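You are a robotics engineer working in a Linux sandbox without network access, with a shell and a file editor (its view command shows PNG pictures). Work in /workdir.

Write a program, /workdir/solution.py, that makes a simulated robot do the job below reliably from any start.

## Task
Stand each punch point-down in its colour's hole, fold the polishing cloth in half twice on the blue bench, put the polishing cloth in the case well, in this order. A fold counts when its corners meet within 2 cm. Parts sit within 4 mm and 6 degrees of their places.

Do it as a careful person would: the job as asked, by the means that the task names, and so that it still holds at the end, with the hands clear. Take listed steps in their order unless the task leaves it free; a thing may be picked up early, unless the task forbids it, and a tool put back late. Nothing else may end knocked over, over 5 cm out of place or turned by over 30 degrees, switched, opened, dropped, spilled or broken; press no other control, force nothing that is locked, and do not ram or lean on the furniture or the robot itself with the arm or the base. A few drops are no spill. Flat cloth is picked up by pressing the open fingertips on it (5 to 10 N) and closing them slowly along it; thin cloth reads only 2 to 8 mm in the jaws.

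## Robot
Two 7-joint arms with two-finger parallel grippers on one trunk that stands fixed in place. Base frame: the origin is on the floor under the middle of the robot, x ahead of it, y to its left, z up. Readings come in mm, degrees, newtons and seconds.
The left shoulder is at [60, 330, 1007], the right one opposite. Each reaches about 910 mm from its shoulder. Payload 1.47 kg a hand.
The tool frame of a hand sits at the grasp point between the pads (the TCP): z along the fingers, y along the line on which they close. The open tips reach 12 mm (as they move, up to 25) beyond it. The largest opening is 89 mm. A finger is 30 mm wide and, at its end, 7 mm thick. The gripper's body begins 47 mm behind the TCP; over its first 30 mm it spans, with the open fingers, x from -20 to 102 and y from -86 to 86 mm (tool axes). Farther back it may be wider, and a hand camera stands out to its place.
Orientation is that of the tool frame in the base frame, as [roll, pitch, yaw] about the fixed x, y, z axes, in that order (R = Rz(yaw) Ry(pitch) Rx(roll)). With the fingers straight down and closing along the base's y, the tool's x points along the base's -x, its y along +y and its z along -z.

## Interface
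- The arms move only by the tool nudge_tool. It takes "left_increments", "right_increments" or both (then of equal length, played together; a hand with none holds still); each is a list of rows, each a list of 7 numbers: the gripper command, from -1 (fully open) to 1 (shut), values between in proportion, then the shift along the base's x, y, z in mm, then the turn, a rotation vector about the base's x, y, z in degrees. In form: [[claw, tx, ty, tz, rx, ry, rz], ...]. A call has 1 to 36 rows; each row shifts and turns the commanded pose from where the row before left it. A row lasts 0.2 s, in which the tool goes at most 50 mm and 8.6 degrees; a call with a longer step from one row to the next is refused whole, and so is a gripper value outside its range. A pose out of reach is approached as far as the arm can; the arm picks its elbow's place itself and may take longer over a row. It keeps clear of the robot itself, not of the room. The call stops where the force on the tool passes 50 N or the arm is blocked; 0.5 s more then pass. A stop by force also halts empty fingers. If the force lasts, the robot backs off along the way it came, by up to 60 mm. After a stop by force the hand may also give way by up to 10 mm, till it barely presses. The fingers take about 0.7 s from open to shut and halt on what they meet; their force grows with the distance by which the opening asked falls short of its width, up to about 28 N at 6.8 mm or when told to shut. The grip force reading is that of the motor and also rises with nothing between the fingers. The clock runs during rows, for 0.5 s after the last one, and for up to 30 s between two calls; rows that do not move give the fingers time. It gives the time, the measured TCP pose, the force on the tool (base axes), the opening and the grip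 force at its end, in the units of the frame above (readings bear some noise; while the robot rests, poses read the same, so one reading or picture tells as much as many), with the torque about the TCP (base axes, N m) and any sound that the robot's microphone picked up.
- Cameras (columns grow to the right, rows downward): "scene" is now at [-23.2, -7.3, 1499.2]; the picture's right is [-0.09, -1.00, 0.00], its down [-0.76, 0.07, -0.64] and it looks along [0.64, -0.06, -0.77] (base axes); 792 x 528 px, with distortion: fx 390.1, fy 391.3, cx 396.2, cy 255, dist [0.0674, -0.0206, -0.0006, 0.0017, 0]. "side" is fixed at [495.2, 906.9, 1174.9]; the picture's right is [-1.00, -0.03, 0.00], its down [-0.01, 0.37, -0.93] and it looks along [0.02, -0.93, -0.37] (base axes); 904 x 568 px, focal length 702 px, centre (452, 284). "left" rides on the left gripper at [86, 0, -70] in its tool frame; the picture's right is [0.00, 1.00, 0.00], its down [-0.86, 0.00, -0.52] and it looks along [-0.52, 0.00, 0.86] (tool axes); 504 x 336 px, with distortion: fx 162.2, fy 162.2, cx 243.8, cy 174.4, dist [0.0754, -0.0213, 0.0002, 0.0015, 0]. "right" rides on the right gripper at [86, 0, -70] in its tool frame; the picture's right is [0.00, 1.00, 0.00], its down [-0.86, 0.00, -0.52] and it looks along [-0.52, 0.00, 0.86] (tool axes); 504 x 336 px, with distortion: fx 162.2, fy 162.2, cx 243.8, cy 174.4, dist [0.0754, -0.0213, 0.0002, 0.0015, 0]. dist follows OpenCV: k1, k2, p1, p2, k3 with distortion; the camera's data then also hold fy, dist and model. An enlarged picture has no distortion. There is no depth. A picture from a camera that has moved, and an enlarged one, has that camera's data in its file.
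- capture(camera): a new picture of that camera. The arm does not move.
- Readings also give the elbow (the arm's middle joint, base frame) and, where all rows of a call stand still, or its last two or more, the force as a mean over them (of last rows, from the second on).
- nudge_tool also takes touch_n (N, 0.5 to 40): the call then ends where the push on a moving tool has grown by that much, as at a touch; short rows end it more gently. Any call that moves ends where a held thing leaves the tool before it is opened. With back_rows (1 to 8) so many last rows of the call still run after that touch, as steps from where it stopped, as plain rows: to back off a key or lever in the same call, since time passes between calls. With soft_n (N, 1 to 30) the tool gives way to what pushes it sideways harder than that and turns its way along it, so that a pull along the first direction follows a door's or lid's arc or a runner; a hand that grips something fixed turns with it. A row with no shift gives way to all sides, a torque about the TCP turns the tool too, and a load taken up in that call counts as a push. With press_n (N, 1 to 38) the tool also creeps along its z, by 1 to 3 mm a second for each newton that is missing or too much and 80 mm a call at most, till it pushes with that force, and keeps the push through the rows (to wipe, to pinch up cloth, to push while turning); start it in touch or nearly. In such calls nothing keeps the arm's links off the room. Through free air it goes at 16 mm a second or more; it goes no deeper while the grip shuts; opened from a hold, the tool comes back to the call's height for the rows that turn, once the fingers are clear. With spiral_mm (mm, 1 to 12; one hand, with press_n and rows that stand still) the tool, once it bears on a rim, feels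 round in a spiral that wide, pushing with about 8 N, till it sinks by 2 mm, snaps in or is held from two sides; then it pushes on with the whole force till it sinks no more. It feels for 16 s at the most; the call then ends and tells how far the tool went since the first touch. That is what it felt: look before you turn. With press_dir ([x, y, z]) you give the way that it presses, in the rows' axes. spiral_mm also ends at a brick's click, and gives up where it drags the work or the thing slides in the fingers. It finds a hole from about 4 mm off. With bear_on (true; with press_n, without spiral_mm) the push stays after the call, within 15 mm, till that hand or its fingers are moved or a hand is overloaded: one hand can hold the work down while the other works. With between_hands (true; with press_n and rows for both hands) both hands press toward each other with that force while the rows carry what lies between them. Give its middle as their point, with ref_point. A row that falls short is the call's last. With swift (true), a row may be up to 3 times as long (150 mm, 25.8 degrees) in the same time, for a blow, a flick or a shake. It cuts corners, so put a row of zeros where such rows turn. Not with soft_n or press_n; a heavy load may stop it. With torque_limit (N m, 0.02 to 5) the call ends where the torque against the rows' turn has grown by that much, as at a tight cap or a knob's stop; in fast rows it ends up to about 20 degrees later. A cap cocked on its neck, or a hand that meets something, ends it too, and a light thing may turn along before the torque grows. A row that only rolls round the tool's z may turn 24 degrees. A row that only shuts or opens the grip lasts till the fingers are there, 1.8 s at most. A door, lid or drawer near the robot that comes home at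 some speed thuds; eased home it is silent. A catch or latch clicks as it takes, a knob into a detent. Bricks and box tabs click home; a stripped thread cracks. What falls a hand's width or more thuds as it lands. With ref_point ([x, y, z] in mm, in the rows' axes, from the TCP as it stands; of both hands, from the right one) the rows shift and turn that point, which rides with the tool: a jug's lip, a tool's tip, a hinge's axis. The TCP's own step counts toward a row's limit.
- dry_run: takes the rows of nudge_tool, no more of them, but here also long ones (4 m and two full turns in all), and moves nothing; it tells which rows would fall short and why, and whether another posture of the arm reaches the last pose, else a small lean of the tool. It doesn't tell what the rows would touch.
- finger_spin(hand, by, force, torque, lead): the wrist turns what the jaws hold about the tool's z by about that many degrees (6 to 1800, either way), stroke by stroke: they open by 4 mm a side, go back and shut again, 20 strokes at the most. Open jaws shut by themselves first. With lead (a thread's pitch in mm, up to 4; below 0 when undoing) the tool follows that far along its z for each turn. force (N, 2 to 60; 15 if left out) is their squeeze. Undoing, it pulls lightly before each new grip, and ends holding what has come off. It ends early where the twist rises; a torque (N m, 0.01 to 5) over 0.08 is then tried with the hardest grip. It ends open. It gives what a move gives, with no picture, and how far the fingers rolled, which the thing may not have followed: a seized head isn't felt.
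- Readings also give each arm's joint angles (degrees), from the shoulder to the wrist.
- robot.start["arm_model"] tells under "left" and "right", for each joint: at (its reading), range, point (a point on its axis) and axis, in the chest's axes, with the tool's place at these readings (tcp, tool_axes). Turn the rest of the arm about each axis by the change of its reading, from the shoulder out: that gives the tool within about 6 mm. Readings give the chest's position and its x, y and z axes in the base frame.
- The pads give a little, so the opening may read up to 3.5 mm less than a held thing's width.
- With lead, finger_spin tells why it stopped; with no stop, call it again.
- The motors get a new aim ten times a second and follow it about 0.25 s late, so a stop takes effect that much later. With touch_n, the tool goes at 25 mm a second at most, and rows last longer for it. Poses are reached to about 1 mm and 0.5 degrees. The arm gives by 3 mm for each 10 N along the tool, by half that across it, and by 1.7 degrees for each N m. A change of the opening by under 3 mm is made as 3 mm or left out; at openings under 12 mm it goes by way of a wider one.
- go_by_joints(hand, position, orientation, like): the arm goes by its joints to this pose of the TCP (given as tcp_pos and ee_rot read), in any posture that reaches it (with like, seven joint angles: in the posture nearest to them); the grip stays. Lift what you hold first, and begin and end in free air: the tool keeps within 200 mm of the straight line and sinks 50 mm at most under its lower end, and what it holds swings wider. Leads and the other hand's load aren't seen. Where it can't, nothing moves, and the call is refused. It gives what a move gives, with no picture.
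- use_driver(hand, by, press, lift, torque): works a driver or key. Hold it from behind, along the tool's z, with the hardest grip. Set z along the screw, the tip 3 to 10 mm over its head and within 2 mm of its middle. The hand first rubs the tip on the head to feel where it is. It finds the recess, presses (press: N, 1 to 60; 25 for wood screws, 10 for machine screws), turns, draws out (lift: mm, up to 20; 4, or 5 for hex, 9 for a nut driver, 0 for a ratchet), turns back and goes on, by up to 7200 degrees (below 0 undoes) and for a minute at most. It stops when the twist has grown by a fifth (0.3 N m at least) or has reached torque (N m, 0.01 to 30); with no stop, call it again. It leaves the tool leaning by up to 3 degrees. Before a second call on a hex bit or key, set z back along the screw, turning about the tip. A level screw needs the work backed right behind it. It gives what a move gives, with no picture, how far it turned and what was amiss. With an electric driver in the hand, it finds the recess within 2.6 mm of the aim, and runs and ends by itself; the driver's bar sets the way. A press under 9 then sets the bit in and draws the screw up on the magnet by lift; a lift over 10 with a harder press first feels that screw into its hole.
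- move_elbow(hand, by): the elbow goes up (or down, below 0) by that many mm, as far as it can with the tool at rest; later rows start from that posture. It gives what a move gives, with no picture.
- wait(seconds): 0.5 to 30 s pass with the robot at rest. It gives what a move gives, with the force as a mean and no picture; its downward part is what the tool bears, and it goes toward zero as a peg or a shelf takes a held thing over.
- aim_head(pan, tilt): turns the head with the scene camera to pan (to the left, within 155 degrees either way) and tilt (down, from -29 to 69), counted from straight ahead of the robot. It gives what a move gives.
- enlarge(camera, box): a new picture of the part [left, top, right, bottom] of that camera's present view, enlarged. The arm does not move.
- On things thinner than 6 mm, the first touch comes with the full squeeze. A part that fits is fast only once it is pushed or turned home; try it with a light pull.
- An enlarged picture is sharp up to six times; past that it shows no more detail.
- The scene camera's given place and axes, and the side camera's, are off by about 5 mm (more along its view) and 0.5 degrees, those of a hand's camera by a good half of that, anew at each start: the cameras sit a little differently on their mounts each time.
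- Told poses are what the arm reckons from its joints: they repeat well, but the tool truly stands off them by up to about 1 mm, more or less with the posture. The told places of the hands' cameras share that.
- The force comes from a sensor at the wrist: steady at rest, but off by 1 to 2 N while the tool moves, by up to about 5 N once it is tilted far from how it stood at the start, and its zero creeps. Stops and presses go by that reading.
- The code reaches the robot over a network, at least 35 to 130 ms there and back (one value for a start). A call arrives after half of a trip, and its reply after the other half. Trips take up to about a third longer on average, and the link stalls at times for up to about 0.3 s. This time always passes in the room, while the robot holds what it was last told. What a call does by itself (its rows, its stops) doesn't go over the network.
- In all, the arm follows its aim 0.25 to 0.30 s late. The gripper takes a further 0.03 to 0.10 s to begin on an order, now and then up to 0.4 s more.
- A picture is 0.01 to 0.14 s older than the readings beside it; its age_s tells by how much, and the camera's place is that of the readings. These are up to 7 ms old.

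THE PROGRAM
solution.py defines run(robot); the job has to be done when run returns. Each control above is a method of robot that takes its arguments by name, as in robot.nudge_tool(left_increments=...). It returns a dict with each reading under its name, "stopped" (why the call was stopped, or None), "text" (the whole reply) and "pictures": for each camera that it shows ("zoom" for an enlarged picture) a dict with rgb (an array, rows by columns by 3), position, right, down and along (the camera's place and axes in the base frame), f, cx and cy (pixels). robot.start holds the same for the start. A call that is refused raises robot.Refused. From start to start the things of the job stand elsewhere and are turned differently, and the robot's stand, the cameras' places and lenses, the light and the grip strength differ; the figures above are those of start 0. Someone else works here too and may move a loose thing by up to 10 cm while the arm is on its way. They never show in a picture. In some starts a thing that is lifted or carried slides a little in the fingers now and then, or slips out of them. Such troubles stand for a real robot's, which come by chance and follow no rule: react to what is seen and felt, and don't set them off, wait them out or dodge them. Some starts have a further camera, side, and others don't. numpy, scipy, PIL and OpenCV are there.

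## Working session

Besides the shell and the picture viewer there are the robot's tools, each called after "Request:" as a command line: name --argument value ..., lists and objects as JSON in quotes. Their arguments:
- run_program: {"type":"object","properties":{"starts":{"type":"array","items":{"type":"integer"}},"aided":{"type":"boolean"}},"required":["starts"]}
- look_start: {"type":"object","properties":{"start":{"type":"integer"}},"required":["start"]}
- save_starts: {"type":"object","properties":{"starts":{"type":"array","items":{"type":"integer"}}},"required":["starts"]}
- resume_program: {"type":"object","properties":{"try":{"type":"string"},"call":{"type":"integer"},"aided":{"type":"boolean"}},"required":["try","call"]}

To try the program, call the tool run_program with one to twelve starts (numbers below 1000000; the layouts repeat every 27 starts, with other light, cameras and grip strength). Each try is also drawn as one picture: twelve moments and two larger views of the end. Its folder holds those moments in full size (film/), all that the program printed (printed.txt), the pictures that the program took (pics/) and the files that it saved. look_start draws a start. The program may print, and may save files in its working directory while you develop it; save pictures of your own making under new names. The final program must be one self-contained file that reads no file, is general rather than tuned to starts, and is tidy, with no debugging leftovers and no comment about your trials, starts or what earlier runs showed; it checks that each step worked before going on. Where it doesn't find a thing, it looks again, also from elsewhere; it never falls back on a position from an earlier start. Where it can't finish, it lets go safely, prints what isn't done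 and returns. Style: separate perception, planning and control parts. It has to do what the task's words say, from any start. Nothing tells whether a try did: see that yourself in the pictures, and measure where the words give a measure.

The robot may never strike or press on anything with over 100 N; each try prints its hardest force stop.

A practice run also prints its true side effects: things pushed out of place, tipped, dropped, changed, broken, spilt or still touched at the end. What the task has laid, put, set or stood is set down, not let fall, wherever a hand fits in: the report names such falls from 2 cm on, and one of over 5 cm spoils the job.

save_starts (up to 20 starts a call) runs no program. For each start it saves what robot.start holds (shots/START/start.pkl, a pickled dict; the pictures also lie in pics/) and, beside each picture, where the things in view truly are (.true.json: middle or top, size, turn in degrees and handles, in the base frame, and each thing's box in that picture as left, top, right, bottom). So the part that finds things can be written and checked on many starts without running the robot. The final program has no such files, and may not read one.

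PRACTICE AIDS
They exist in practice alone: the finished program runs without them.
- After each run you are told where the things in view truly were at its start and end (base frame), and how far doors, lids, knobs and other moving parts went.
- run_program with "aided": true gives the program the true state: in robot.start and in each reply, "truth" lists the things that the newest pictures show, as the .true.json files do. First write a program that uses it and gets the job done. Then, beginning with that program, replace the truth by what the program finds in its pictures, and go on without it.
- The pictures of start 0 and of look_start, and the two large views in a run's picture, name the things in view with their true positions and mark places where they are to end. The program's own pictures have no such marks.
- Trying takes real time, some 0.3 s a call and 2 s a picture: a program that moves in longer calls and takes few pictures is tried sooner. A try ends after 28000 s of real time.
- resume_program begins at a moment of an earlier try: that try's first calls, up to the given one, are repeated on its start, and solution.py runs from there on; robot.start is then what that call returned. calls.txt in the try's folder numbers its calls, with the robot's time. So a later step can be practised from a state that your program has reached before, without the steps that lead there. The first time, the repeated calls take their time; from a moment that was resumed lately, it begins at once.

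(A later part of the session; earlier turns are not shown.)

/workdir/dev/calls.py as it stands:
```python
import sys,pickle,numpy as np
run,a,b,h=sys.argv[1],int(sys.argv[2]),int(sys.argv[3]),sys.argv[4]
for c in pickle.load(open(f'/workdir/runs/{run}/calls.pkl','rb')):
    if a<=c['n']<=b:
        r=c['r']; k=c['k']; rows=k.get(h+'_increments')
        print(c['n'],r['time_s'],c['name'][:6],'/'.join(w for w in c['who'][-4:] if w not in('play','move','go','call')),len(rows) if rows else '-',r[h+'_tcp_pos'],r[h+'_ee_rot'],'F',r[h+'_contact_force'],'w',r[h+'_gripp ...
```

Request:
resume_program --try "071_start139" --call 271 --aided true

```text
start 139: the program ran to its end; ended at 580 s after 54 calls; force stops 0; side effects: ps case is still touched; ps cloth is still touched; picture: runs/074_start139/film.png
truly, at the start (base frame, mm): gift case middle [707.0, -45.0, 771.0], turned 172.0 degrees; white grip punch middle [610.0, -322.0, 802.0], turned -90.0 degrees; yellow grip punch middle [486.0, -323.0, 804.0], turned -90.0 degrees; orange grip punch middle [672.0, -322.0, 806.0], turned -90.0 degrees; red grip punch middle [548.0, -323.0, 808.0], turned -90.0 degrees; pink grip punch middle [703.0, -322.0, 810.0], turned -90.0 degrees; purple grip punch middle [455.0, -323.0, 812.0], turned -90.0 degrees; blue grip punch middle [579.0, -322.0, 814.0], turned -90.0 degrees; green grip punch middle [641.0, -322.0, 816.0], turned -90.0 degrees; black grip punch middle [517.0, -323.0, 818.0], turned -90.0 degrees; polishing cloth middle [552.0, 258.0, 757.0], its own corners [[582.0, 327.0, 741.0], [636.0, 254.0, 741.0], [591.0, 130.0, 741.0], [428.0, 316.0, 741.0]], 39% lying open; blue bench top [755.0, 100.0, 740.0], turned -90.0 degrees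; case well top [710.0, -27.0, 746.0], turned 172.0 degrees; tempering block middle [579.0, -322.0, 771.0], turned 0.0 degrees
truly, at the end (base frame, mm): gift case middle [707.0, -45.0, 771.0], turned 172.0 degrees; white grip punch middle [817.0, -155.0, 802.0], turned -91.0 degrees; yellow grip punch middle [787.0, -151.0, 804.0], turned -98.0 degrees; orange grip punch middle [756.0, -147.0, 806.0], turned -98.0 degrees; red grip punch middle [725.0, -143.0, 808.0], turned -104.0 degrees; pink grip punch middle [694.0, -138.0, 810.0], turned -76.0 degrees; purple grip punch middle [664.0, -134.0, 812.0], turned -75.0 degrees; blue grip punch middle [633.0, -129.0, 814.0], turned -75.0 degrees; green grip punch middle [602.0, -125.0, 816.0], turned -76.0 degrees; black grip punch middle [571.0, -121.0, 818.0], turned -68.0 degrees; polishing cloth middle [383.0, 601.0, 744.0], its own corners [[452.0, 670.0, 742.0], [453.0, 669.0, 741.0], [446.0, 668.0, 746.0], [454.0, 672.0, 744.0]], 27% lying open; blue bench top [755.0, 100.0, 740.0], turned -90.0 degrees; case well top [710.0, -27.0, 746.0], turned 172.0 degrees; tempering block middle [579.0, -322.0, 771.0], turned 0.0 degrees
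#9 down     tip 161,0,147 lean 58 gap 9 | (-350,652,2) (-350,651,1) (-356,650,6) (-349,655,4) top 18.0
#11 END      tip -49,0,22 lean 42 gap 9 | (-350,652,2) (-350,651,1) (-356,650,6) (-349,655,4) top 18.0
#15 down     tip 163,0,148 lean 57 gap 9 | (-352,653,2) (-350,652,1) (-357,650,6) (-350,655,4) top 18.0
#17  st3     tip 111,0,140 lean 56 gap 9 | (-352,653,2) (-350,652,1) (-357,650,6) (-350,655,4) top 18.0
#19  st4     tip 84,0,114 lean 53 gap 9 | (-352,653,2) (-350,652,1) (-357,650,6) (-350,655,4) top 18.0
#21  st5     tip 58,0,77 lean 50 gap 9 | (-352,653,2) (-350,652,1) (-357,650,6) (-350,655,4) top 18.0
#23  st6     tip 0,0,39 lean 44 gap 9 | (-352,653,2) (-350,652,1) (-357,650,6) (-350,655,4) top 18.0
#25  st7     tip -29,0,25 lean 41 gap 9 | (-352,653,2) (-350,652,1) (-357,650,6) (-350,655,4) top 18.0
#27  st8     tip -50,0,22 lean 42 gap 9 | (-352,653,2) (-350,652,1) (-357,650,6) (-350,655,4) top 18.0
#31 down     tip 161,0,149 lean 58 gap 9 | (-352,653,2) (-350,652,1) (-357,650,6) (-350,655,4) top 18.0
#33 END      tip -50,0,21 lean 41 gap 9 | (-352,653,2) (-350,652,1) (-357,650,6) (-350,655,4) top 18.0
#38 END      tip -50,-1,21 lean 41 gap 9 | (-352,653,2) (-350,652,1) (-357,650,6) (-350,655,4) top 18.0
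#43 END      tip -49,0,21 lean 41 gap 9 | (-352,653,2) (-350,652,1) (-357,650,6) (-350,655,4) top 18.0
#48 END      tip -50,0,22 lean 42 gap 9 | (-352,653,2) (-350,652,1) (-357,650,6) (-350,655,4) top 18.0
#54 END      tip -50,0,22 lean 42 gap 9 | (-352,653,2) (-350,652,1) (-357,650,6) (-350,655,4) top 18.0
sim 580.2 real 552 calls 54
```

```bash
cd /workdir && ls && cat dev/s5.py && python dev/calls.py 074_start139 1 12 left
```

```text
__pycache__
build.sh
dev
pics
runs
shots
solution.py
src
src_027
src_030
src_031
src_053
src_056
src_060
src_065
src_070
start0
v

def corners_rel(tag,hand,rig,heading,origin=None,cam='scene'):
    S.tag=tag; tip=tip_of(rig.pose(hand))
    rig.look(cam,np.r_[circle(tip,130,tip[2]+20),circle(tip,130,max(740,tip[2]-140))]); S.tag=''
    t=S.truth['polishing cloth']; K=np.array(t['own_corners'],float); D=max(length(a-b) for a in K for b in K)
    origin=tip[:2] if origin is None else origin
    A=np.array([unit(heading),unit(heading+90)]); Q=(K[:,:2]-origin)@A.T
    print('#%d %-8s tip %d,%d,%d lean %d gap %d |'%(S.n,tag,*(A@(tip[:2]-origin)),tip[2]-740,lean_of(rig.pose(hand).R),D),' '.join('(%d,%d,%d)'%(q[0],q[1],k[2]-740) for q,k in zip(Q,K)),'top',t['top_z']-740)
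def trial(S):
    rig=Rig(S); bench=b=known_bench(S,rig); hands=Handling(rig); job=ClothJob(rig,b); job.folds=2
    try: rig.capture('side'); cam='side'
    except S.Refused: cam='scene'
    hand,way=plan_lay(b.case,b.edge); W=b.case.well; h=bearing(tip_of(way[2])[:2]-W)
    grip=tip_of(rig.pose(hand))[:2]
    rig.go(hand,*lift_way(hand,grip,0,290),way[0],step=30); b.travel(hand,way[0])
    for k in range(7):
        rig.go(hand,*way[1:3],step=25)
        if k in(0,1,2): corners_rel('down',hand,rig,h,W,cam)
        if k==1:
            for i,p in enumerate(way[3:]): rig.go(hand,p,step=18); corners_rel(' st%d'%(i+3),hand,rig,h,W,cam)
        else: rig.go(hand,*way[3:],step=18); corners_rel('END',hand,rig,h,W,cam)
        if k<6: rig.go(hand,way[-3],leaning(hand,W,200,way[-3].R),leaning(hand,W-60*k*unit(h)+[0,30*k],290,way[0].R),way[0],step=30); b.travel(hand,way[0])
5 481.7 nudge_ trial - [301.9, 601.7, 757.7] [110.4, 0.2, 89.2] F [0.9, 0.2, 0.5] w 5.2 24.1 
6 484.9 nudge_ trial - [301.9, 601.7, 757.6] [110.4, 0.2, 89.2] F [0.8, 0.0, 0.4] w 5.2 25.0 
7 485.8 nudge_ travel - [301.9, 601.7, 757.7] [110.4, 0.2, 89.2] F [0.9, 0.1, 0.2] w 5.2 25.2 
8 488.0 nudge_ trial - [301.9, 601.7, 757.7] [110.4, 0.2, 89.2] F [0.8, 0.1, 0.1] w 5.2 25.0 
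10 492.1 nudge_ trial - [301.8, 601.8, 757.7] [110.4, 0.2, 89.2] F [0.8, -0.1, 0.0] w 5.2 25.3 
12 496.9 nudge_ trial - [301.6, 601.8, 757.8] [110.4, 0.2, 89.2] F [0.8, 0.2, 0.1] w 5.2 24.6 
```

```bash
cd /workdir && wc -l src/*.py && cat src/74_cloth.py && cat build.sh
```

```text
   180 src/10_geometry.py
   119 src/20_camera.py
   220 src/25_case_seen.py
    84 src/27_fallen_seen.py
   138 src/30_cloth_seen.py
    71 src/50_plan_reach.py
    93 src/52_plan_punch.py
   107 src/53_plan_rescue.py
   229 src/54_plan_cloth.py
   146 src/60_rig.py
   207 src/62_bench.py
   123 src/68_rescue.py
   178 src/70_punches.py
   122 src/72_handling.py
   212 src/74_cloth.py
    23 src/90_run.py
  2252 total


class ClothJob:
    """Spreads the cloth out, folds it twice and lays it in the well."""

    MOST_STEPS = 40

    def __init__(self, rig, bench):
        self.rig, self.bench, self.hands = rig, bench, Handling(rig)
        self.folds = 0          # how many folds have been made, if the outline bears them out
        self.crease = None      # the way that the first crease faces
        self.hangings = []      # of the present run of them: (side of the corner, area afterward)
        self.leeway = 0.0       # how much thicker a hold may be, after some have been given up
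        self.begun = False

    def do(self):
        """Takes the step that the cloth's present shape calls for, until it lies in the well."""
        bench, self.begun = self.bench, True
        bench.locate_case(LEFT)
        bench.locate_cloth()
        for _ in range(self.MOST_STEPS):
            if self.folds == 2 and is_folded(bench.cloth, 2, 0.93):
                if self.stow():
                    return
            elif self.folds and is_folded(bench.cloth, 1, 0.955 if self.hangings else 0.925):
                self.fold_again()
            elif is_flat(bench.cloth):
                self.fold_once()
            elif len(self.hangings) > 3 + np.argmax([0] + [area // 5000 for _, area in self.hangings]):
                self.fetch(bench.cloth)
                bench.give_way(LEFT)
                bench.locate_cloth()
            else:
                self.hang()
        raise Failed("the cloth is not folded and in the well")

    def shove(self, goal, by=0.0, radius=250.0):
        """Slides the cloth as a whole, so that its middle comes to the goal."""
        bench = self.bench
        way = plan_shove(bench.cloth.centre, np.asarray(goal, float), by, case_points(bench.case))
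        if way is None:
            raise Failed("the cloth lies where no hand can get at it")
        self.hands.slide(LEFT, way)
        if self.crease is not None:
            self.crease += by
        return bench.locate_cloth(goal, radius)

    def hang(self):
        """Hangs the cloth off the bench by a corner and draws it back up."""
        bench, cloth = self.bench, self.bench.cloth
        sense = self.hangings[-1][0] if len(self.hangings) > 1 else 0
        corner, lane = choose_corner(cloth, bool(self.hangings), sense), plan_lane(bench.case, bench.edge)
        side = side_of(corner, cloth)
        outward = bearing(corner.point - cloth.centre)
        behind = ((cloth.centre - cloth.points) @ unit(outward)).max()
        goal = np.array([bench.edge + behind - 25, lane])
        expected = goal + [length(corner.point - cloth.centre), 0]
        corner = min(self.shove(goal, -outward).corners, key=lambda k: k.doubt + 0.5 * length(k.point - expected))
        note("corner", corner.point, corner.inward, corner.doubt)
        self.hands.hang(*plan_hang(corner, bench.edge, lane))
        self.folds, self.crease = min(self.folds, 1), None
        self.hangings.append((side, bench.locate_cloth([bench.edge, lane] + DRAWN_TO).area))

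    def iron(self):
        """Wipes the corners of the flat cloth, since one that curls would be folded over."""
        bench, cloth = self.bench, self.bench.cloth
        outwards = cloth.box(FOLD_ANGLE).angle + np.array([225, 135, 45, -45])
        ways = [iron_way(cloth.extreme(outward), outward) for outward in outwards]
        for way in ways:
            if room(LEFT, way, 0, case_points(bench.case)) > 10 and bench.travel(LEFT, way[0], 0):
                self.hands.iron(way)
        bench.locate_cloth(cloth.centre)

    def fold_once(self):
        """Both hands lift the cloth by its middle line and lay the hanging halves down together."""
        rig, bench, hands = self.rig, self.bench, self.hands
        self.iron()
        centre, angle, span = middle_line(bench.cloth, bench.cloth.box(FOLD_ANGLE).angle)
        ways = plan_tent(centre, angle, span, case_points(bench.case), 6)
        if ways is None:
            return self.shove([bench.edge, plan_lane(bench.case, bench.edge)] + DRAWN_TO, FOLD_ANGLE - angle)
        note("tent", centre, angle, np.array([lean_of(pose.R) for pose in ways[RIGHT]]))
        self.hangings = []
        hover = {hand: with_tips_at(way[0], PINCH_OPENING, 70) for hand, way in ways.items()}
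        rig.rest(LEFT, aloft(LEFT, hover[LEFT], 60))
        if all(bench.travel(hand, hover[hand], PINCH_OPENING) for hand in (RIGHT, LEFT)):
            if hands.pinch({hand: way[0] for hand, way in ways.items()}):
                rig.move({hand: way[1:] for hand, way in ways.items()}, step=25)
            hands.release(ways)
        rig.go(LEFT, aloft(LEFT, rig.pose(LEFT), 60))
        bench.park(RIGHT)
        self.folds, self.crease = 1, bench.locate_cloth(centre).box(angle).angle

    def offer(self, lane, depth):
        """Squares the folded cloth, which is that deep, up to the bench's edge, with its near side jutting over it.
        That side may droop, so the far one is the measure."""
        bench = self.bench
        far = bench.edge - GRIP_GAP - GRIP_DEPTH + depth
        box = bench.cloth.box()
        for _ in range(3):
            box = self.shove([far - box.size[0] / 2, lane], -box.angle, depth / 2 + 60).box()
            note(" offer", box.centre[0] + box.size[0] / 2 - far, box.angle, box.size)
            if abs(box.centre[0] + box.size[0] / 2 - far) < 7 and abs(box.angle) < 5:
                break
        return box

    def take_back(self, hand):
        """Gives up a hold at the bench's edge and slides the cloth onto the bench again."""
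        bench = self.bench
        self.leeway += 1.5
        self.hands.release([hand], 70)
        bench.give_way(LEFT)
        bench.locate_cloth(bench.cloth.centre)
        if hand == RIGHT:
            self.shove([bench.cloth.centre[0], bench.case.left_end + 130])
        self.shove(bench.cloth.centre + [55, 0])

    def fold_again(self):
        """The left hand takes one end of the strip at the bench's edge and turns it over like a page."""
        rig, bench, hands = self.rig, self.bench, self.hands
        self.hangings = []
        strip = self.shove([bench.edge + 170, EDGE_LANE[LEFT]], -bench.cloth.lengthwise().angle).box()
        if self.crease is not None:
            outward = nearest(strip.angle + 90, self.crease, 180)
            for along in (85, -85):
                hands.dab(strip.centre + along * unit(strip.angle) + (strip.size[1] / 2 - 12) * unit(outward), outward)
            strip = bench.locate_cloth(strip.centre, 200).box()
        whole = sum(far_side(bench.cloth, strip.centre, strip.angle + end) for end in (0, 180))
        strip = self.offer(EDGE_LANE[LEFT], strip.size[0])
        grip, heading = grip_spot(strip, bench.edge), strip.angle
        ahead = far_side(bench.cloth, grip, heading)
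        held = whole - ahead
        if not hands.scoop(LEFT, scoop_way(LEFT, grip, heading, 4), 7.5 + self.leeway):
            return self.take_back(LEFT)
        rig.go(LEFT, *page_turn(grip, heading, ahead - held)[:3], step=25)
        end = grip + (ahead - 30) * unit(heading)
        seen = find_cloth(rig.look(LEFT, circle(end, 100, BENCH_Z)), end, 90, bench.case)
        drawn = 0 if seen is None else np.clip(far_side(seen, grip, heading) - ahead, -5, 30)
        note(" page", whole, held, float(drawn))
        rig.go(LEFT, *page_turn(grip, heading, ahead + drawn - held)[3:], step=25)
        hands.release([LEFT], 60)
        self.folds = 2
        square = bench.locate_cloth(strip.centre + [70, 0], 160).box()
        hands.dab(square.centre - (square.size[0] / 2 - 12) * unit(square.angle), square.angle)
        bench.locate_cloth(square.centre, 130)

    def stow(self):
        """Takes the square by its last crease and lays it in the well; tells whether it lies there as it should."""
        rig, bench, hands = self.rig, self.bench, self.hands
        bench.locate_case(LEFT)
        hand, way = plan_lay(bench.case, bench.edge)
        note("lay", hand, bench.case.local(tip_of(way[2])))
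        depth = bench.cloth.box().size[0]
        if hand == RIGHT:
            self.offer(bench.case.left_end + 130, depth)
        square = self.offer(EDGE_LANE[hand], depth)
        grip = grip_spot(square, bench.edge)
        bench.give_way(hand)
        approach = scoop_way(hand, grip, square.angle, 8)
        if not (bench.travel(hand, approach[0][1]) and hands.scoop(hand, approach, 9.5 + self.leeway)):
            self.take_back(hand)
            return False
        rig.go(hand, *lift_way(hand, grip, square.angle, 290), way[0], step=30)
        if hands.holds(hand) and bench.travel(hand, way[0]):
            rig.go(hand, *way[1:3], step=25)
            rig.go(hand, *way[3:], step=18)
        if not rig.arrived(hand, way[-1]):
            self.let_go()
        hands.release([hand])
        return self.is_stowed(hand)

    def is_stowed(self, hand):
        """Whether the cloth lies folded in the well. If not, it is brought back to the bench and found there."""
        bench = self.bench
        for attempt in range(4):
            cloth = bench.view_well(hand)
            note("cloth well", bench.case.well, cloth and (cloth.centre.round(), float(bench.case.beyond_well(cloth.points).max())))
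            if cloth is None:
                break
            if attempt == 0 and is_folded(cloth, 2, 0.943, 19) and bench.case.beyond_well(cloth.points).max() < 4:
                return True
            self.fetch(cloth)
        bench.give_way(LEFT)
        bench.locate_cloth()
        return False

    def fetch(self, cloth):
        """Pinches the cloth up, wherever it lies, and lets it down loosely on the open bench."""
        rig, bench = self.rig, self.bench
        plan = plan_fetch(cloth, bench.case)
        if plan is None:
            raise Failed("the cloth lies where no hand can get at it")
        hand, pose = plan
        self.hangings = []
        bench.give_way(hand)
        for force in (8, 11):
            if (bench.travel(hand, with_tips_at(pose, SHOVE_OPENING, 80), SHOVE_OPENING)
                    and self.hands.pinch_by_feel(hand, pose, force)):
                rig.go(hand, aloft(hand, pose, 200), step=30)
                self.let_go()
                break
            self.hands.release([hand])

    def let_go(self):
        """Lowers cloth that hangs from a hand onto the open bench."""
        rig, bench = self.rig, self.bench
        spot = np.array([bench.edge + DRAWN_TO[0], bench.case.left_end + 170])
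        for hand in (LEFT, RIGHT):
            if rig.opening[hand] == 0 and self.hands.holds(hand):
                R = pointing_down(azimuth(hand, spot))
                rig.go(hand, aloft(hand, rig.pose(hand), 150), *[leaning(hand, spot, height, R) for height in (335, 25)], step=35)
                self.hands.release([hand])
#!/bin/bash
cd /workdir
if [ $# = 0 ]; then cat src/*.py > solution.py; else (cat src/*.py | sed 's/^def run(robot):/def real_run(robot):/'; cat dev/head.py; for f in "$@"; do cat dev/$f.py; done) > solution.py; fi
python -m pyflakes solution.py 2>/dev/null; python -m py_compile solution.py
```

```bash
cd /workdir && head -30 runs/074_start139/calls.txt; cat runs/074_start139/printed.txt | head -30; cat src/60_rig.py; cat dev/s4.py
```

```text
1 0.9 s nudge_tool
2 4.6 s go_by_joints
3 5.5 s nudge_tool
4 9.0 s go_by_joints
5 9.1 s capture
6 13.0 s nudge_tool
7 13.1 s capture
8 13.4 s enlarge
9 16.6 s nudge_tool
10 16.7 s enlarge
11 19.9 s nudge_tool
12 20.1 s enlarge
13 23.3 s nudge_tool
14 23.4 s enlarge
15 24.0 s capture
16 27.7 s nudge_tool
17 27.8 s enlarge
18 29.4 s nudge_tool
19 31.2 s go_by_joints
20 34.6 s nudge_tool
21 34.8 s capture
22 34.9 s enlarge
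23 38.2 s nudge_tool
24 38.3 s enlarge
25 41.6 s nudge_tool
26 41.7 s enlarge
27 45.1 s nudge_tool
28 45.1 s enlarge
29 47.2 s nudge_tool
30 49.2 s go_by_joints
#9 down     tip 161,0,147 lean 58 gap 9 | (-350,652,2) (-350,651,1) (-356,650,6) (-349,655,4) top 18.0
#11 END      tip -49,0,22 lean 42 gap 9 | (-350,652,2) (-350,651,1) (-356,650,6) (-349,655,4) top 18.0
#15 down     tip 163,0,148 lean 57 gap 9 | (-352,653,2) (-350,652,1) (-357,650,6) (-350,655,4) top 18.0
#17  st3     tip 111,0,140 lean 56 gap 9 | (-352,653,2) (-350,652,1) (-357,650,6) (-350,655,4) top 18.0
#19  st4     tip 84,0,114 lean 53 gap 9 | (-352,653,2) (-350,652,1) (-357,650,6) (-350,655,4) top 18.0
#21  st5     tip 58,0,77 lean 50 gap 9 | (-352,653,2) (-350,652,1) (-357,650,6) (-350,655,4) top 18.0
#23  st6     tip 0,0,39 lean 44 gap 9 | (-352,653,2) (-350,652,1) (-357,650,6) (-350,655,4) top 18.0
#25  st7     tip -29,0,25 lean 41 gap 9 | (-352,653,2) (-350,652,1) (-357,650,6) (-350,655,4) top 18.0
#27  st8     tip -50,0,22 lean 42 gap 9 | (-352,653,2) (-350,652,1) (-357,650,6) (-350,655,4) top 18.0
#31 down     tip 161,0,149 lean 58 gap 9 | (-352,653,2) (-350,652,1) (-357,650,6) (-350,655,4) top 18.0
#33 END      tip -50,0,21 lean 41 gap 9 | (-352,653,2) (-350,652,1) (-357,650,6) (-350,655,4) top 18.0
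#38 END      tip -50,-1,21 lean 41 gap 9 | (-352,653,2) (-350,652,1) (-357,650,6) (-350,655,4) top 18.0
#43 END      tip -49,0,21 lean 41 gap 9 | (-352,653,2) (-350,652,1) (-357,650,6) (-350,655,4) top 18.0
#48 END      tip -50,0,22 lean 42 gap 9 | (-352,653,2) (-350,652,1) (-357,650,6) (-350,655,4) top 18.0
#54 END      tip -50,0,22 lean 42 gap 9 | (-352,653,2) (-350,652,1) (-357,650,6) (-350,655,4) top 18.0
sim 580.2 real 552 calls 54


# ----------------------------------------------------------------------------------------------
# Control
# ----------------------------------------------------------------------------------------------

class Failed(Exception):
    """A step of the job could not be done."""


def jaw_command(opening):
    return float(np.clip(1 - 2 * opening / OPEN, -1, 1))


def swing(hand, start, goal):
    """The turn from start to goal as (change of yaw, change of lean); the yaw goes the way round
    that keeps the wrist within its range."""
    yaws = [nearest(yaw_of(pose.R), azimuth(hand, pose.p), 360) for pose in (start, goal)]
    lean = turn("z", -yaws[1]) @ goal.R @ (turn("z", -yaws[0]) @ start.R).T
    return yaws[1] - yaws[0], Rotation.from_matrix(lean).as_rotvec(degrees=True)


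def rows_needed(hand, start, goal, step):
    yaw, lean = swing(hand, start, goal)
    return int(max(1, np.ceil(length(goal.p - start.p) / step), np.ceil(np.hypot(yaw, length(lean)) / 8)))


def increments(hand, start, goal, count):
    yaw, lean = swing(hand, start, goal)
    first = yaw_of(start.R)
    axes = [turn("z", first + yaw * s) @ Rotation.from_rotvec(lean * s, degrees=True).as_matrix()
            @ turn("z", -first) @ start.R for s in np.linspace(0, 1, count + 1)]
    return [[*(goal.p - start.p) / count, *Rotation.from_matrix(b @ a.T).as_rotvec(degrees=True)]
            for a, b in zip(axes, axes[1:])]


class Rig:
    """The robot's controls, in terms of poses, openings and pictures."""

    STILL = [0.0] * 6

    def __init__(self, robot):
        self.robot = robot
        self.state = robot.start
        self.opening = {hand: OPEN for hand in SHOULDER}
        self.mount_error = {hand: np.zeros(6) for hand in SHOULDER}
        self.wide = {}

    def pose(self, hand):
        R = Rotation.from_euler("xyz", self.state[f"{hand}_ee_rot"], degrees=True).as_matrix()
        return Pose(np.array(self.state[f"{hand}_tcp_pos"], float), R)

    def force(self, hand):
        return np.array(self.state[f"{hand}_contact_force"], float)

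    def width(self, hand):
        return self.state[f"{hand}_gripper_width"]

    def squeeze(self, hand):
        return self.state[f"{hand}_finger_force"]

    def elbow_swing(self, hand):
        return abs(self.state[f"{hand}_joint angles"][2])

    def play(self, rows, **options):
        """Runs rows of [opening, shift, turn] for one or both hands; tells why it stopped, if it did."""
        count = max(map(len, rows.values()))
        for first in range(0, count, 36):
            part = {hand: own[first:first + 36] for hand, own in rows.items()}
            self.opening.update({hand: own[-1][0] for hand, own in part.items()})
            self.state = self.robot.nudge_tool(**options, **{
                f"{hand}_increments": [[jaw_command(row[0]), *map(float, row[1:])] for row in own]
                for hand, own in part.items()})
            if self.state["stopped"]:
                break
        return self.state["stopped"]

    def move(self, ways, step=48.0, **options):
        """Takes each hand through its list of poses, leg by leg together."""
        rows = {hand: [] for hand in ways}
        at = {hand: self.pose(hand) for hand in ways}
        for leg in range(max(map(len, ways.values()))):
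            goal = {hand: way[min(leg, len(way) - 1)] for hand, way in ways.items()}
            count = max(rows_needed(hand, at[hand], goal[hand], step) for hand in ways)
            for hand in ways:
                rows[hand] += [[self.opening[hand], *row] for row in increments(hand, at[hand], goal[hand], count)]
            at = goal
        return self.play(rows, **options)

    def go(self, hand, *poses, opening=None, **options):
        if opening is not None:
            self.opening[hand] = opening
        return self.move({hand: poses}, **options)

    def arrived(self, hand, pose, within=8.0):
        return length(self.pose(hand).p - pose.p) < within

    def can_go(self, hand, *poses):
        """Whether the arm would get through these poses."""
        rows = []
        for start, goal in zip((self.pose(hand), *poses), poses):
            rows += [[0.0, *map(float, row)]
                     for row in increments(hand, start, goal, -(-rows_needed(hand, start, goal, 150) // 3))]
        try:
            return "every row is in reach" in self.robot.dry_run(**{f"{hand}_increments": rows})["text"]
        except self.robot.Refused:
            return False

    def holds_punch(self, hand):
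        return self.opening[hand] == 0 and 1.5 < self.width(hand) < 16

    def raised(self, hand, by):
        pose = self.pose(hand)
        return Pose(pose.p + [0, 0, by], pose.R)

    def jaws(self, hands, *openings, **options):
        return self.play({hand: [[opening, *self.STILL] for opening in openings] for hand in hands}, **options)

    def rest(self, hand, pose):
        """Goes by the joints, which also unwinds the arm into its usual posture."""
        angles = Rotation.from_matrix(pose.R).as_euler("xyz", degrees=True)
        try:
            self.state = self.robot.go_by_joints(hand=hand, position=pose.p.tolist(), orientation=angles.tolist(),
                                                 like=[0, -10, 0, 100, 0, 90, 0])
        except self.robot.Refused:
            self.go(hand, pose)

    def _picture(self, camera, data):
        picture = Picture(data)
        return picture.shifted(self.mount_error[camera]) if camera in SHOULDER else picture

    def capture(self, camera):
        data = self.robot.capture(camera=camera)["pictures"][camera]
        self.wide[camera] = Picture(data), self.pose(camera) if camera in SHOULDER else None
        return self._picture(camera, data)

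    def look(self, camera, points):
        """An enlarged picture that just holds these points."""
        if camera not in self.wide:
            self.capture(camera)
        wide, then = self.wide[camera]
        if then is not None:
            now = self.pose(camera)
            points = (points - now.p) @ now.R @ then.R.T + then.p
        box = [int(round(edge)) for edge in wide.frame(points)]
        return self._picture(camera, self.robot.enlarge(camera=camera, box=box)["pictures"]["zoom"])

def corners_rel(tag,hand,rig,heading,origin=None,cam='scene'):
    S.tag=tag; tip=tip_of(rig.pose(hand))
    rig.look(cam,np.r_[circle(tip,130,tip[2]+20),circle(tip,130,max(740,tip[2]-140))]); S.tag=''
    t=S.truth['polishing cloth']; K=np.array(t['own_corners'],float); D=max(length(a-b) for a in K for b in K)
    origin=tip[:2] if origin is None else origin
    A=np.array([unit(heading),unit(heading+90)]); Q=(K[:,:2]-origin)@A.T
    print('#%d %-8s tip %d,%d,%d lean %d gap %d |'%(S.n,tag,*(A@(tip[:2]-origin)),tip[2]-740,lean_of(rig.pose(hand).R),D),' '.join('(%d,%d,%d)'%(q[0],q[1],k[2]-740) for q,k in zip(Q,K)),'top',t['top_z']-740)
def trial(S):
    rig=Rig(S); bench=b=known_bench(S,rig); hands=Handling(rig); job=ClothJob(rig,b); job.folds=2
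    try: rig.capture('side'); cam='side'
    except S.Refused: cam='scene'
    hand,way=plan_lay(b.case,b.edge); W=b.case.well; h=bearing(tip_of(way[2])[:2]-W)
    grip=tip_of(rig.pose(hand))[:2]; corners_rel('held',hand,rig,0,grip,cam)
    rig.go(hand,*lift_way(hand,grip,0,290),way[0],step=30); b.travel(hand,way[0]); corners_rel('over2',hand,rig,h,W,cam)
    for i,p in enumerate(way[1:]):
        if i in(1,2):
            q=way[i]; rig.go(hand,Pose((p.p+q.p)/2,p.R),step=20); corners_rel('half',hand,rig,h,W,cam)
        rig.go(hand,p,step=20); corners_rel('st%d'%(i+1),hand,rig,h,W,cam)
    hands.release([hand]); corners_rel('let go',hand,rig,h,W,cam)
```

```bash
cd /workdir && cat src/54_plan_cloth.py src/72_handling.py
```

```text
WRIST_NEAR = 185.0
TRAVEL_HEIGHT = BENCH_Z + 185
SHOVE_OPENING = 80.0
PINCH_OPENING = 50.0
RIDGE_WIDTH = 13.0          # closing further under pressure would tuck a second pleat in
PINCH_INSET = {LEFT: 18.0, RIGHT: 25.0}     # the right hand leans, and touches with its tips' near corners
GRIP_DEPTH = 22.0           # how much of an edge the jaws take
GRIP_GAP = 6.0              # between the fingertips and the bench's edge
PAGE_RUN_ON = 10.0          # an end that is let go upright falls forward by that much
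EDGE_LANE = {LEFT: 600.0, RIGHT: 90.0}      # the y at which a hand has room to work level with the bench's edge
GRIP_LEAN = {LEFT: 70.0, RIGHT: 60.0}        # a steeper finger would scrape the top layer back
DRAW_ANGLE = -15.0          # cloth drawn square over the bench's edge may catch on it
DRAWN_TO = np.array([222.0, -77.0])         # where the cloth's middle comes to lie, from the edge and the lane
FOLD_ANGLE = -55.0          # the way that one of its sides then faces


def in_reach(hand, pose_at, leans):
    """The first of the leans at which the wrist is neither too far from the shoulder nor too near."""
    for lean in leans:
        pose = pose_at(lean)
        if WRIST_NEAR < stretch(hand, pose) < WRIST_REACH - 8:
            break
    return pose


LEANS = sorted(range(-30, 56), key=abs)


def leaning(hand, xy, height, R):
    """Shut fingertips at xy, tilted from R along the arm no more than the reach demands."""
    along = turn("z", azimuth(hand, xy))
    return in_reach(hand, lambda lean: tip_pose(xy, height, along @ turn("y", -lean) @ along.T @ R), LEANS)


def pitched(hand, xy, height, yaw):
    """Like `leaning`, but with both fingertips level."""
    return in_reach(hand, lambda pitch: tip_pose(xy, height, pointing_down(yaw, pitch)), LEANS)


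def aloft(hand, pose, extra=0.0):
    """The pose, raised until the fingertips pass over everything."""
    tip = tip_of(pose)
    return leaning(hand, tip, max(TRAVEL_HEIGHT + extra, tip[2]) - BENCH_Z, pose.R)


def edgewise(heading, lean):
    """Tool axes for holding a sheet by its faces: the fingers lean toward `heading` and the jaws
    close in the upright plane of that heading."""
    return pointing_down(heading + 90, 0, -lean)


def tip_height(pose, opening):
    """How far the lowest point of the fingers stands above the bench."""
    corners = np.array([[x, side * (opening / 2 + 5), tip_reach(opening)] for x in (-11, 11) for side in (-1, 1)])
    return float((pose.p + corners @ pose.R.T)[:, 2].min() - BENCH_Z)


def with_tips_at(pose, opening, height):
    return Pose(pose.p + [0, 0, height - tip_height(pose, opening)], pose.R)


def case_points(case):
    """Points on the case's rim and bar, and on the punches in it."""
    def outline(corners, z):
        return at_height(np.concatenate(np.linspace(corners, np.roll(corners, 1, 0), 24)), z)

    return np.r_[outline(case.corners, WELL_RIM), outline(case.bar, HOLE_TOP),
                 punch_points({colour: case.hole(colour) for colour in COLOURS})]


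def room(hand, poses, opening, obstacles):
    """The least clearance along the poses; below zero if one is out of reach."""
    return min(clearance(pose, opening, obstacles) if reachable(hand, pose, 0, 160) else -50.0 for pose in poses)


def plan_shove(middle, goal, by, obstacles):
    """Poses for two fingertips of the left hand that slide cloth from `middle` to `goal` and turn it by
    that angle, or None. They press off its middle only where they must."""
    spots = [np.zeros(2)] + [off * unit(bearing(goal - middle) + side) for off in (35, 70) for side in (0, 60, -60)]
    for most, spot, swivel in product((32, 50), spots, sorted(range(-135, 136, 15), key=abs)):
        start, end = middle + spot, goal + turn("z", by)[:2, :2] @ spot
        yaw = azimuth(LEFT, (start + end) / 2) + swivel - by / 2
        way = [pitched(LEFT, start + share * (end - start), 0, yaw + share * by) for share in np.linspace(0, 1, 5)]
        if max(lean_of(pose.R) for pose in way) < most and room(LEFT, way, SHOVE_OPENING, obstacles) > 10:
            return way
    return None


def choose_corner(cloth, just_hung, sense):
    """The bend of the outline that is likeliest to be a free corner. After a hanging, it is to be a
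    neighbour of the corner that was pinned, so that the pleats of that hanging are pulled apart; and
    rather the one that carries on round the cloth in the same sense, since two corners can keep a hem."""
    pinned = cloth.extreme(DRAW_ANGLE)

    def doubt(corner):
        return (corner.doubt + just_hung * 0.2 * min(abs(length(corner.point - pinned) - CLOTH_SIDE), 100)
                - 9 * sense * side_of(corner, cloth))

    return min(cloth.corners, key=doubt)


def side_of(corner, cloth):
    """1 or -1 as the corner lies left or right of the way that the cloth was drawn up."""
    return np.sign((corner.point - cloth.centre) @ unit(DRAW_ANGLE + 90))


def lift_way(hand, grip, heading, height):
    """Poses that raise an edge gripped at the bench's edge until the cloth hangs over the bench."""
    return [leaning(hand, grip + [x, 0], up, edgewise(heading, lean))
            for x, up, lean in ((10, 45, 40), (70, 150, 15), (120, height, 0))]


def plan_hang(corner, edge, lane):
    """Two lists of poses for a pin on the corner. The first pushes the cloth off the bench's edge and
    sweeps along it till all of the cloth hangs; the second draws it back up, which irons it out."""
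    start, brink = corner.point + 26 * unit(corner.inward), edge + 18
    askew = wrap(corner.inward - 180 - 0.7 * DRAW_ANGLE)
    off = [(start + [brink, start[1]]) / 2, [brink, start[1]]] + [[brink, lane + y] for y in (180, 40, -110, 0)]
    back = [[brink, lane] + along * unit(DRAW_ANGLE) for along in (100, 200, 300, 400)]
    off, back = ([leaning(LEFT, np.array(xy), 0, pointing_down(-askew / 2)) for xy in way] for way in (off, back))
    return [leaning(LEFT, start, 0, pointing_down(askew / 2))] + off, back


def iron_way(tip, outward):
    """Poses that bring the shut fingertips down on a corner from within, and wipe out over its tip."""
    R = pointing_down(nearest(outward + 90, azimuth(LEFT, tip), 180))
    return [with_tips_at(leaning(LEFT, tip + along * unit(outward), 0, R), 0, height)
            for along, height in ((-24, 50), (-24, 20), (-10, 5), (0, 5))]


def tent_ways(centre, angle, span, back):
    """For each hand, poses that pinch the cloth's middle line, lift it till both halves hang, draw
    `back`, and lay the halves down together toward `angle`."""
    spots = {hand: centre + (span / 2 - PINCH_INSET[hand]) * unit(angle + side)
             for hand, side in ((LEFT, 90), (RIGHT, -90))}
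    stations = [(0, 0), (0, 60), (0, 155), (-back, 150), (5 - back, 125), (80 - back, 55), (130 - back, 16),
                (145 - back, 10)]
    return {hand: [pitched(hand, spot + along * unit(angle), height, angle + 90) for along, height in stations]
            for hand, spot in spots.items()}


def plan_tent(centre, angle, span, obstacles, margin):
    """The tent ways that ask the least lean of the right hand and leave it room, or None."""
    choices = [tent_ways(centre, angle, span, back) for back in (80, 60, 40, 20, 0, 100)]
    choices = [ways for ways in choices if all(room(hand, way, PINCH_OPENING, obstacles) > margin
                                               for hand, way in ways.items())]
    return min(choices, key=lambda ways: round(max(lean_of(pose.R) for pose in ways[RIGHT]) / 5), default=None)


def plan_lane(case, edge):
    """The y at which to hang the cloth over the edge. Drawn up from there, it comes to lie as near to
    the right hand as the case allows, but no nearer than that hand needs."""
    obstacles = case_points(case)
    axes = np.array([unit(FOLD_ANGLE), unit(FOLD_ANGLE + 90)])
    for lane in np.arange(634 - 0.62 * edge, 600, 10):
        centre = np.array([edge, lane]) + DRAWN_TO
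        if (np.abs((obstacles[:, :2] - centre) @ axes.T).max(1).min() > CLOTH_SIDE / 2 + 20
                and plan_tent(centre, FOLD_ANGLE, CLOTH_SIDE, obstacles, 22)):
            break
    return float(lane)


def grip_spot(box, edge):
    """Where the fingertips meet on the middle line of cloth that juts over the bench's edge."""
    return box.centre + (edge - GRIP_GAP - box.centre[0]) / unit(box.angle)[0] * unit(box.angle)


def scoop_way(hand, grip, heading, thickness):
    """(opening, pose) pairs that bring the lower fingertip under jutting cloth, even if it droops, raise
    it, and close the upper finger on it."""
    R = edgewise(heading, GRIP_LEAN[hand])
    upward = R[:, 1] * np.sign(R[2, 1])
    wide = 66 / upward[2]
    stations = [(wide, 50, 90), (wide, 50, -32), (wide, 0, -32), (wide, 6, -16), (wide, 7, -4), (60, 4, 3),
                (44, 1, 5), (26, 1, 5), (thickness + 8, 1, 5), (thickness, 1, 5)]
    return [(opening, Pose(at_height(grip - back * unit(heading), BENCH_Z + height) + opening / 2 * upward
                           - tip_reach(opening) * R[:, 2], R)) for opening, back, height in stations]


def page_turn(grip, heading, span):
    """Poses that carry the strip's near end, held at `grip`, up over the middle and down `span` farther on.
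    The first three raise it and leave the strip slack, so that it is not drawn along."""
    span -= PAGE_RUN_ON
    stations = [(20, 38, 38), (52, 80, 20), (120, 112, 0), (0.72 * span, 98, -8), (0.93 * span, 50, -10), (span, 14, -10)]
    return [leaning(LEFT, grip + along * unit(heading), height, edgewise(heading, lean))
            for along, height, lean in stations]


def lay_way(hand, case, heading, flip, start):
    """Poses that lower the folded cloth's free end outside that end of the well which lies toward `heading`
    (in the case's frame), and draw it in over the wall, so that all its layers trail; set down upright, a corner
    would buckle. With a flip of 180 degrees it comes to lie on its other face."""
    heading += case.angle
    stations = [(start - 20, 290, 45), (start, 205, 55), (start, 148, 58), (112, 141, 56), (86, 114, 54), (58, 77, 50),
                (0, 40, 44), (-30, 26, 42), (-52, 19, 42)]
    return [leaning(hand, case.well + along * unit(heading), height, edgewise(heading, lean) @ turn("z", flip))
            for along, height, lean in stations]


def plan_lay(case, edge):
    """(hand, way) for laying the cloth along the well, its held edge as level as can be
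    and the fingers leaning toward its free end."""
    obstacles, choices = case_points(case), []
    passage = obstacles[obstacles[:, 1] > EDGE_LANE[RIGHT] - 100, 0].min(initial=np.inf) - edge
    toll = {LEFT: 0, RIGHT: 9 + max(0, 135 - passage) + max(0, 320 - edge)}
    for hand, heading, flip, start in product((LEFT, RIGHT), (0, 180), (0, 180), (162, 155, 148, 141)):
        way = lay_way(hand, case, heading, flip, start)
        skew = max(np.degrees(np.arcsin(abs(pose.R[2, 0]))) for pose in way[1:])
        upright = 42 - np.degrees(np.arcsin(way[-1].R[:2, 2] @ unit(case.angle + heading)))
        wrist = min(np.linalg.norm(obstacles - wrist_of(hand, pose), axis=1).min() for pose in way)
        free = min(room(hand, way, 0, obstacles), wrist - 75)
        choices.append((skew + upright / 2 + 6 * max(0, 8 - free) + toll[hand] + flip / 60 - 0.6 * start, hand, way))
    return min(choices, key=lambda choice: choice[0])[1:]


def plan_fetch(cloth, case):
    """(hand, pose) for pinching cloth that lies in or on the case, where its support is level; or None."""
    grid = cloth.centre + pattern_grid(150, 150, 25).reshape(-1, 2)
    inset = np.array([cv2.pointPolygonTest(cloth.points.astype(np.float32), tuple(xy), True) for xy in grid])
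    level = np.maximum(-case.beyond_well(grid), case.beyond_case(grid))
    obstacles = case_points(case)
    for spot in grid[np.argsort(-np.minimum(inset, level - 15))[:12]]:
        for most, hand, swivel in product((25, 50), (LEFT, RIGHT), sorted(range(-120, 121, 20), key=abs)):
            pose = pitched(hand, spot, HOLE_FLOOR - BENCH_Z, azimuth(hand, spot) + swivel)
            if lean_of(pose.R) < most and room(hand, [pose], SHOVE_OPENING, obstacles) > 8:
                return hand, pose
    return None


PIN_FORCE = 25.0            # enough to hold cloth that catches on the bench's edge


class Handling:
    """The ways in which the hands take hold of cloth."""

    def __init__(self, rig):
        self.rig = rig

    def press(self, poses, force, opening):
        """Sets the fingertips down on the cloth."""
        rig = self.rig
        rig.opening.update(dict.fromkeys(poses, opening))
        rig.move({hand: [with_tips_at(pose, opening, height) for height in (70, 16, 5)]
                  for hand, pose in poses.items()})
        rig.jaws(poses, *[opening] * 3, press_n=force, press_dir=DOWN)

    def lift(self, hands, by=70.0):
        ways = {hand: [self.rig.raised(hand, by)] for hand in hands}
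        for _ in range(3):
            if not self.rig.move(ways):
                break

    def unwind(self, hand, pose):
        """Turns of the tool swing the elbow aside, where the arm can jam; this brings it back, over the pose."""
        if self.rig.elbow_swing(hand) > 25:
            self.rig.rest(hand, aloft(hand, Pose(pose.p, pointing_down(azimuth(hand, pose.p))), 60))

    def drag(self, hand, way, force):
        """Takes the pressing fingertips along the way; tells whether they came to its end."""
        rig, opening = self.rig, self.rig.opening[hand]
        level = min(tip_height(rig.pose(hand), opening), 10)
        way = [with_tips_at(pose, opening, level) for pose in way]
        rig.go(hand, *way, step=32, press_n=force, press_dir=DOWN)
        return rig.arrived(hand, way[-1], 25)

    def slide(self, hand, way):
        """Moves the cloth under two fingertips from the first pose through the others."""
        self.unwind(hand, way[0])
        self.press({hand: way[0]}, 5.5, SHOVE_OPENING)
        self.drag(hand, way[1:], 5.5)
        self.lift([hand])

    def hang(self, off, back):
        """Pins a corner and takes it along both ways. The pin is not lifted while the cloth hangs from it."""
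        self.unwind(LEFT, off[0])
        self.press({LEFT: off[0]}, PIN_FORCE, 0)
        self.drag(LEFT, off[1:], PIN_FORCE)
        for aside in (0, 60, -60, 120):
            at = self.rig.pose(LEFT)
            detour = [Pose(at.p + [0, aside, 0], at.R)] if aside else []
            if self.drag(LEFT, detour + [pose for pose in back[:-1] if pose.p[0] > at.p[0]] + back[-1:], PIN_FORCE):
                break
        self.lift([LEFT])

    def dab(self, xy, yaw):
        """Presses a crease flat under two fingertips."""
        self.press({LEFT: pitched(LEFT, xy, 0, nearest(yaw, azimuth(LEFT, xy), 180))}, 18, SHOVE_OPENING)
        self.lift([LEFT], 30)

    def iron(self, way):
        """Wipes a corner flat."""
        rig = self.rig
        rig.go(LEFT, *way[:3], opening=0, step=20)
        rig.jaws([LEFT], 0, 0, 0, press_n=6, press_dir=DOWN)
        self.drag(LEFT, way[3:], 6)
        self.lift([LEFT], 45)

    def holds(self, hand):
        return 1.0 < self.rig.width(hand) < 25

    def squeeze(self, hands):
        """Shuts the jaws anew where they have not taken a firm hold."""
        for hand in hands:
            if self.rig.squeeze(hand) < 15:
                self.rig.jaws([hand], self.rig.width(hand) + 5, 0)
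        note(" hold", *[(self.rig.width(hand), self.rig.squeeze(hand)) for hand in hands])
        return all(map(self.holds, hands))

    def gather(self, poses, opening, force):
        """Gathers flat cloth between the pressing fingertips."""
        rig = self.rig
        openings = np.linspace(opening, RIDGE_WIDTH, int(opening / 5))
        swung = np.maximum(np.diff(tip_reach(openings)), 0)
        rig.play({hand: [[opening, *(pose.R @ [0.4 * (-1) ** i, 0, -out]), 0, 0, 0]
                         for i, (opening, out) in enumerate(zip(openings[1:], swung))]
                  for hand, pose in poses.items()}, press_n=force, press_dir=DOWN)
        rig.play({hand: [[opening, 0, 0, up, 0, 0, 0] for opening, up in ((RIDGE_WIDTH, 2.5), (0, 0.5), (0, 0.5))]
                  for hand in poses})
        return self.squeeze(poses)

    def pinch(self, poses):
        """Pinches up cloth that lies flat on the bench."""
        self.press(poses, 6, PINCH_OPENING)
        return self.gather(poses, PINCH_OPENING, 6)

    def pinch_by_feel(self, hand, pose, force):
        """Pinches up cloth whose height is not known. Layers take a wider pinch than a single sheet."""
        self.rig.go(hand, with_tips_at(pose, SHOVE_OPENING, 0), touch_n=5)
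        self.rig.jaws([hand], *[SHOVE_OPENING] * 3, press_n=force, press_dir=DOWN)
        return self.gather({hand: pose}, SHOVE_OPENING, force)

    def scoop(self, hand, way, thickest):
        """Takes cloth that juts over the bench's edge by its faces. Too thick a hold has crumpled it."""
        rig = self.rig
        rig.go(hand, *[pose for _, pose in way[:3]], opening=way[0][0], step=35)
        if not rig.arrived(hand, way[2][1], 5):
            return False
        poses = [rig.pose(hand)] + [pose for _, pose in way[3:]]
        rows = [[opening, *(to.p - at.p), 0, 0, 0] for (opening, _), at, to in zip(way[3:], poses, poses[1:])]
        rig.play({hand: rows[:-1] + [[0, *rows[-1][1:]], [0, *rig.STILL]]})
        return self.squeeze([hand]) and rig.width(hand) < thickest

    def release(self, hands, opening=50.0):
        """Opens the jaws, the lower finger no nearer to the ground than it is, and draws them back."""
        rig = self.rig
        rise = {hand: rig.pose(hand).R[:, 1] * np.clip(3 * rig.pose(hand).R[2, 1], -1, 1) for hand in hands}
        rig.play({hand: [[share * opening, *(opening / 4 * rise[hand]), 0, 0, 0] for share in (0.5, 1)] for hand in hands})
        rig.move({hand: [backed(rig.pose(hand), 35)] for hand in hands})
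        self.lift(hands, 45)
```

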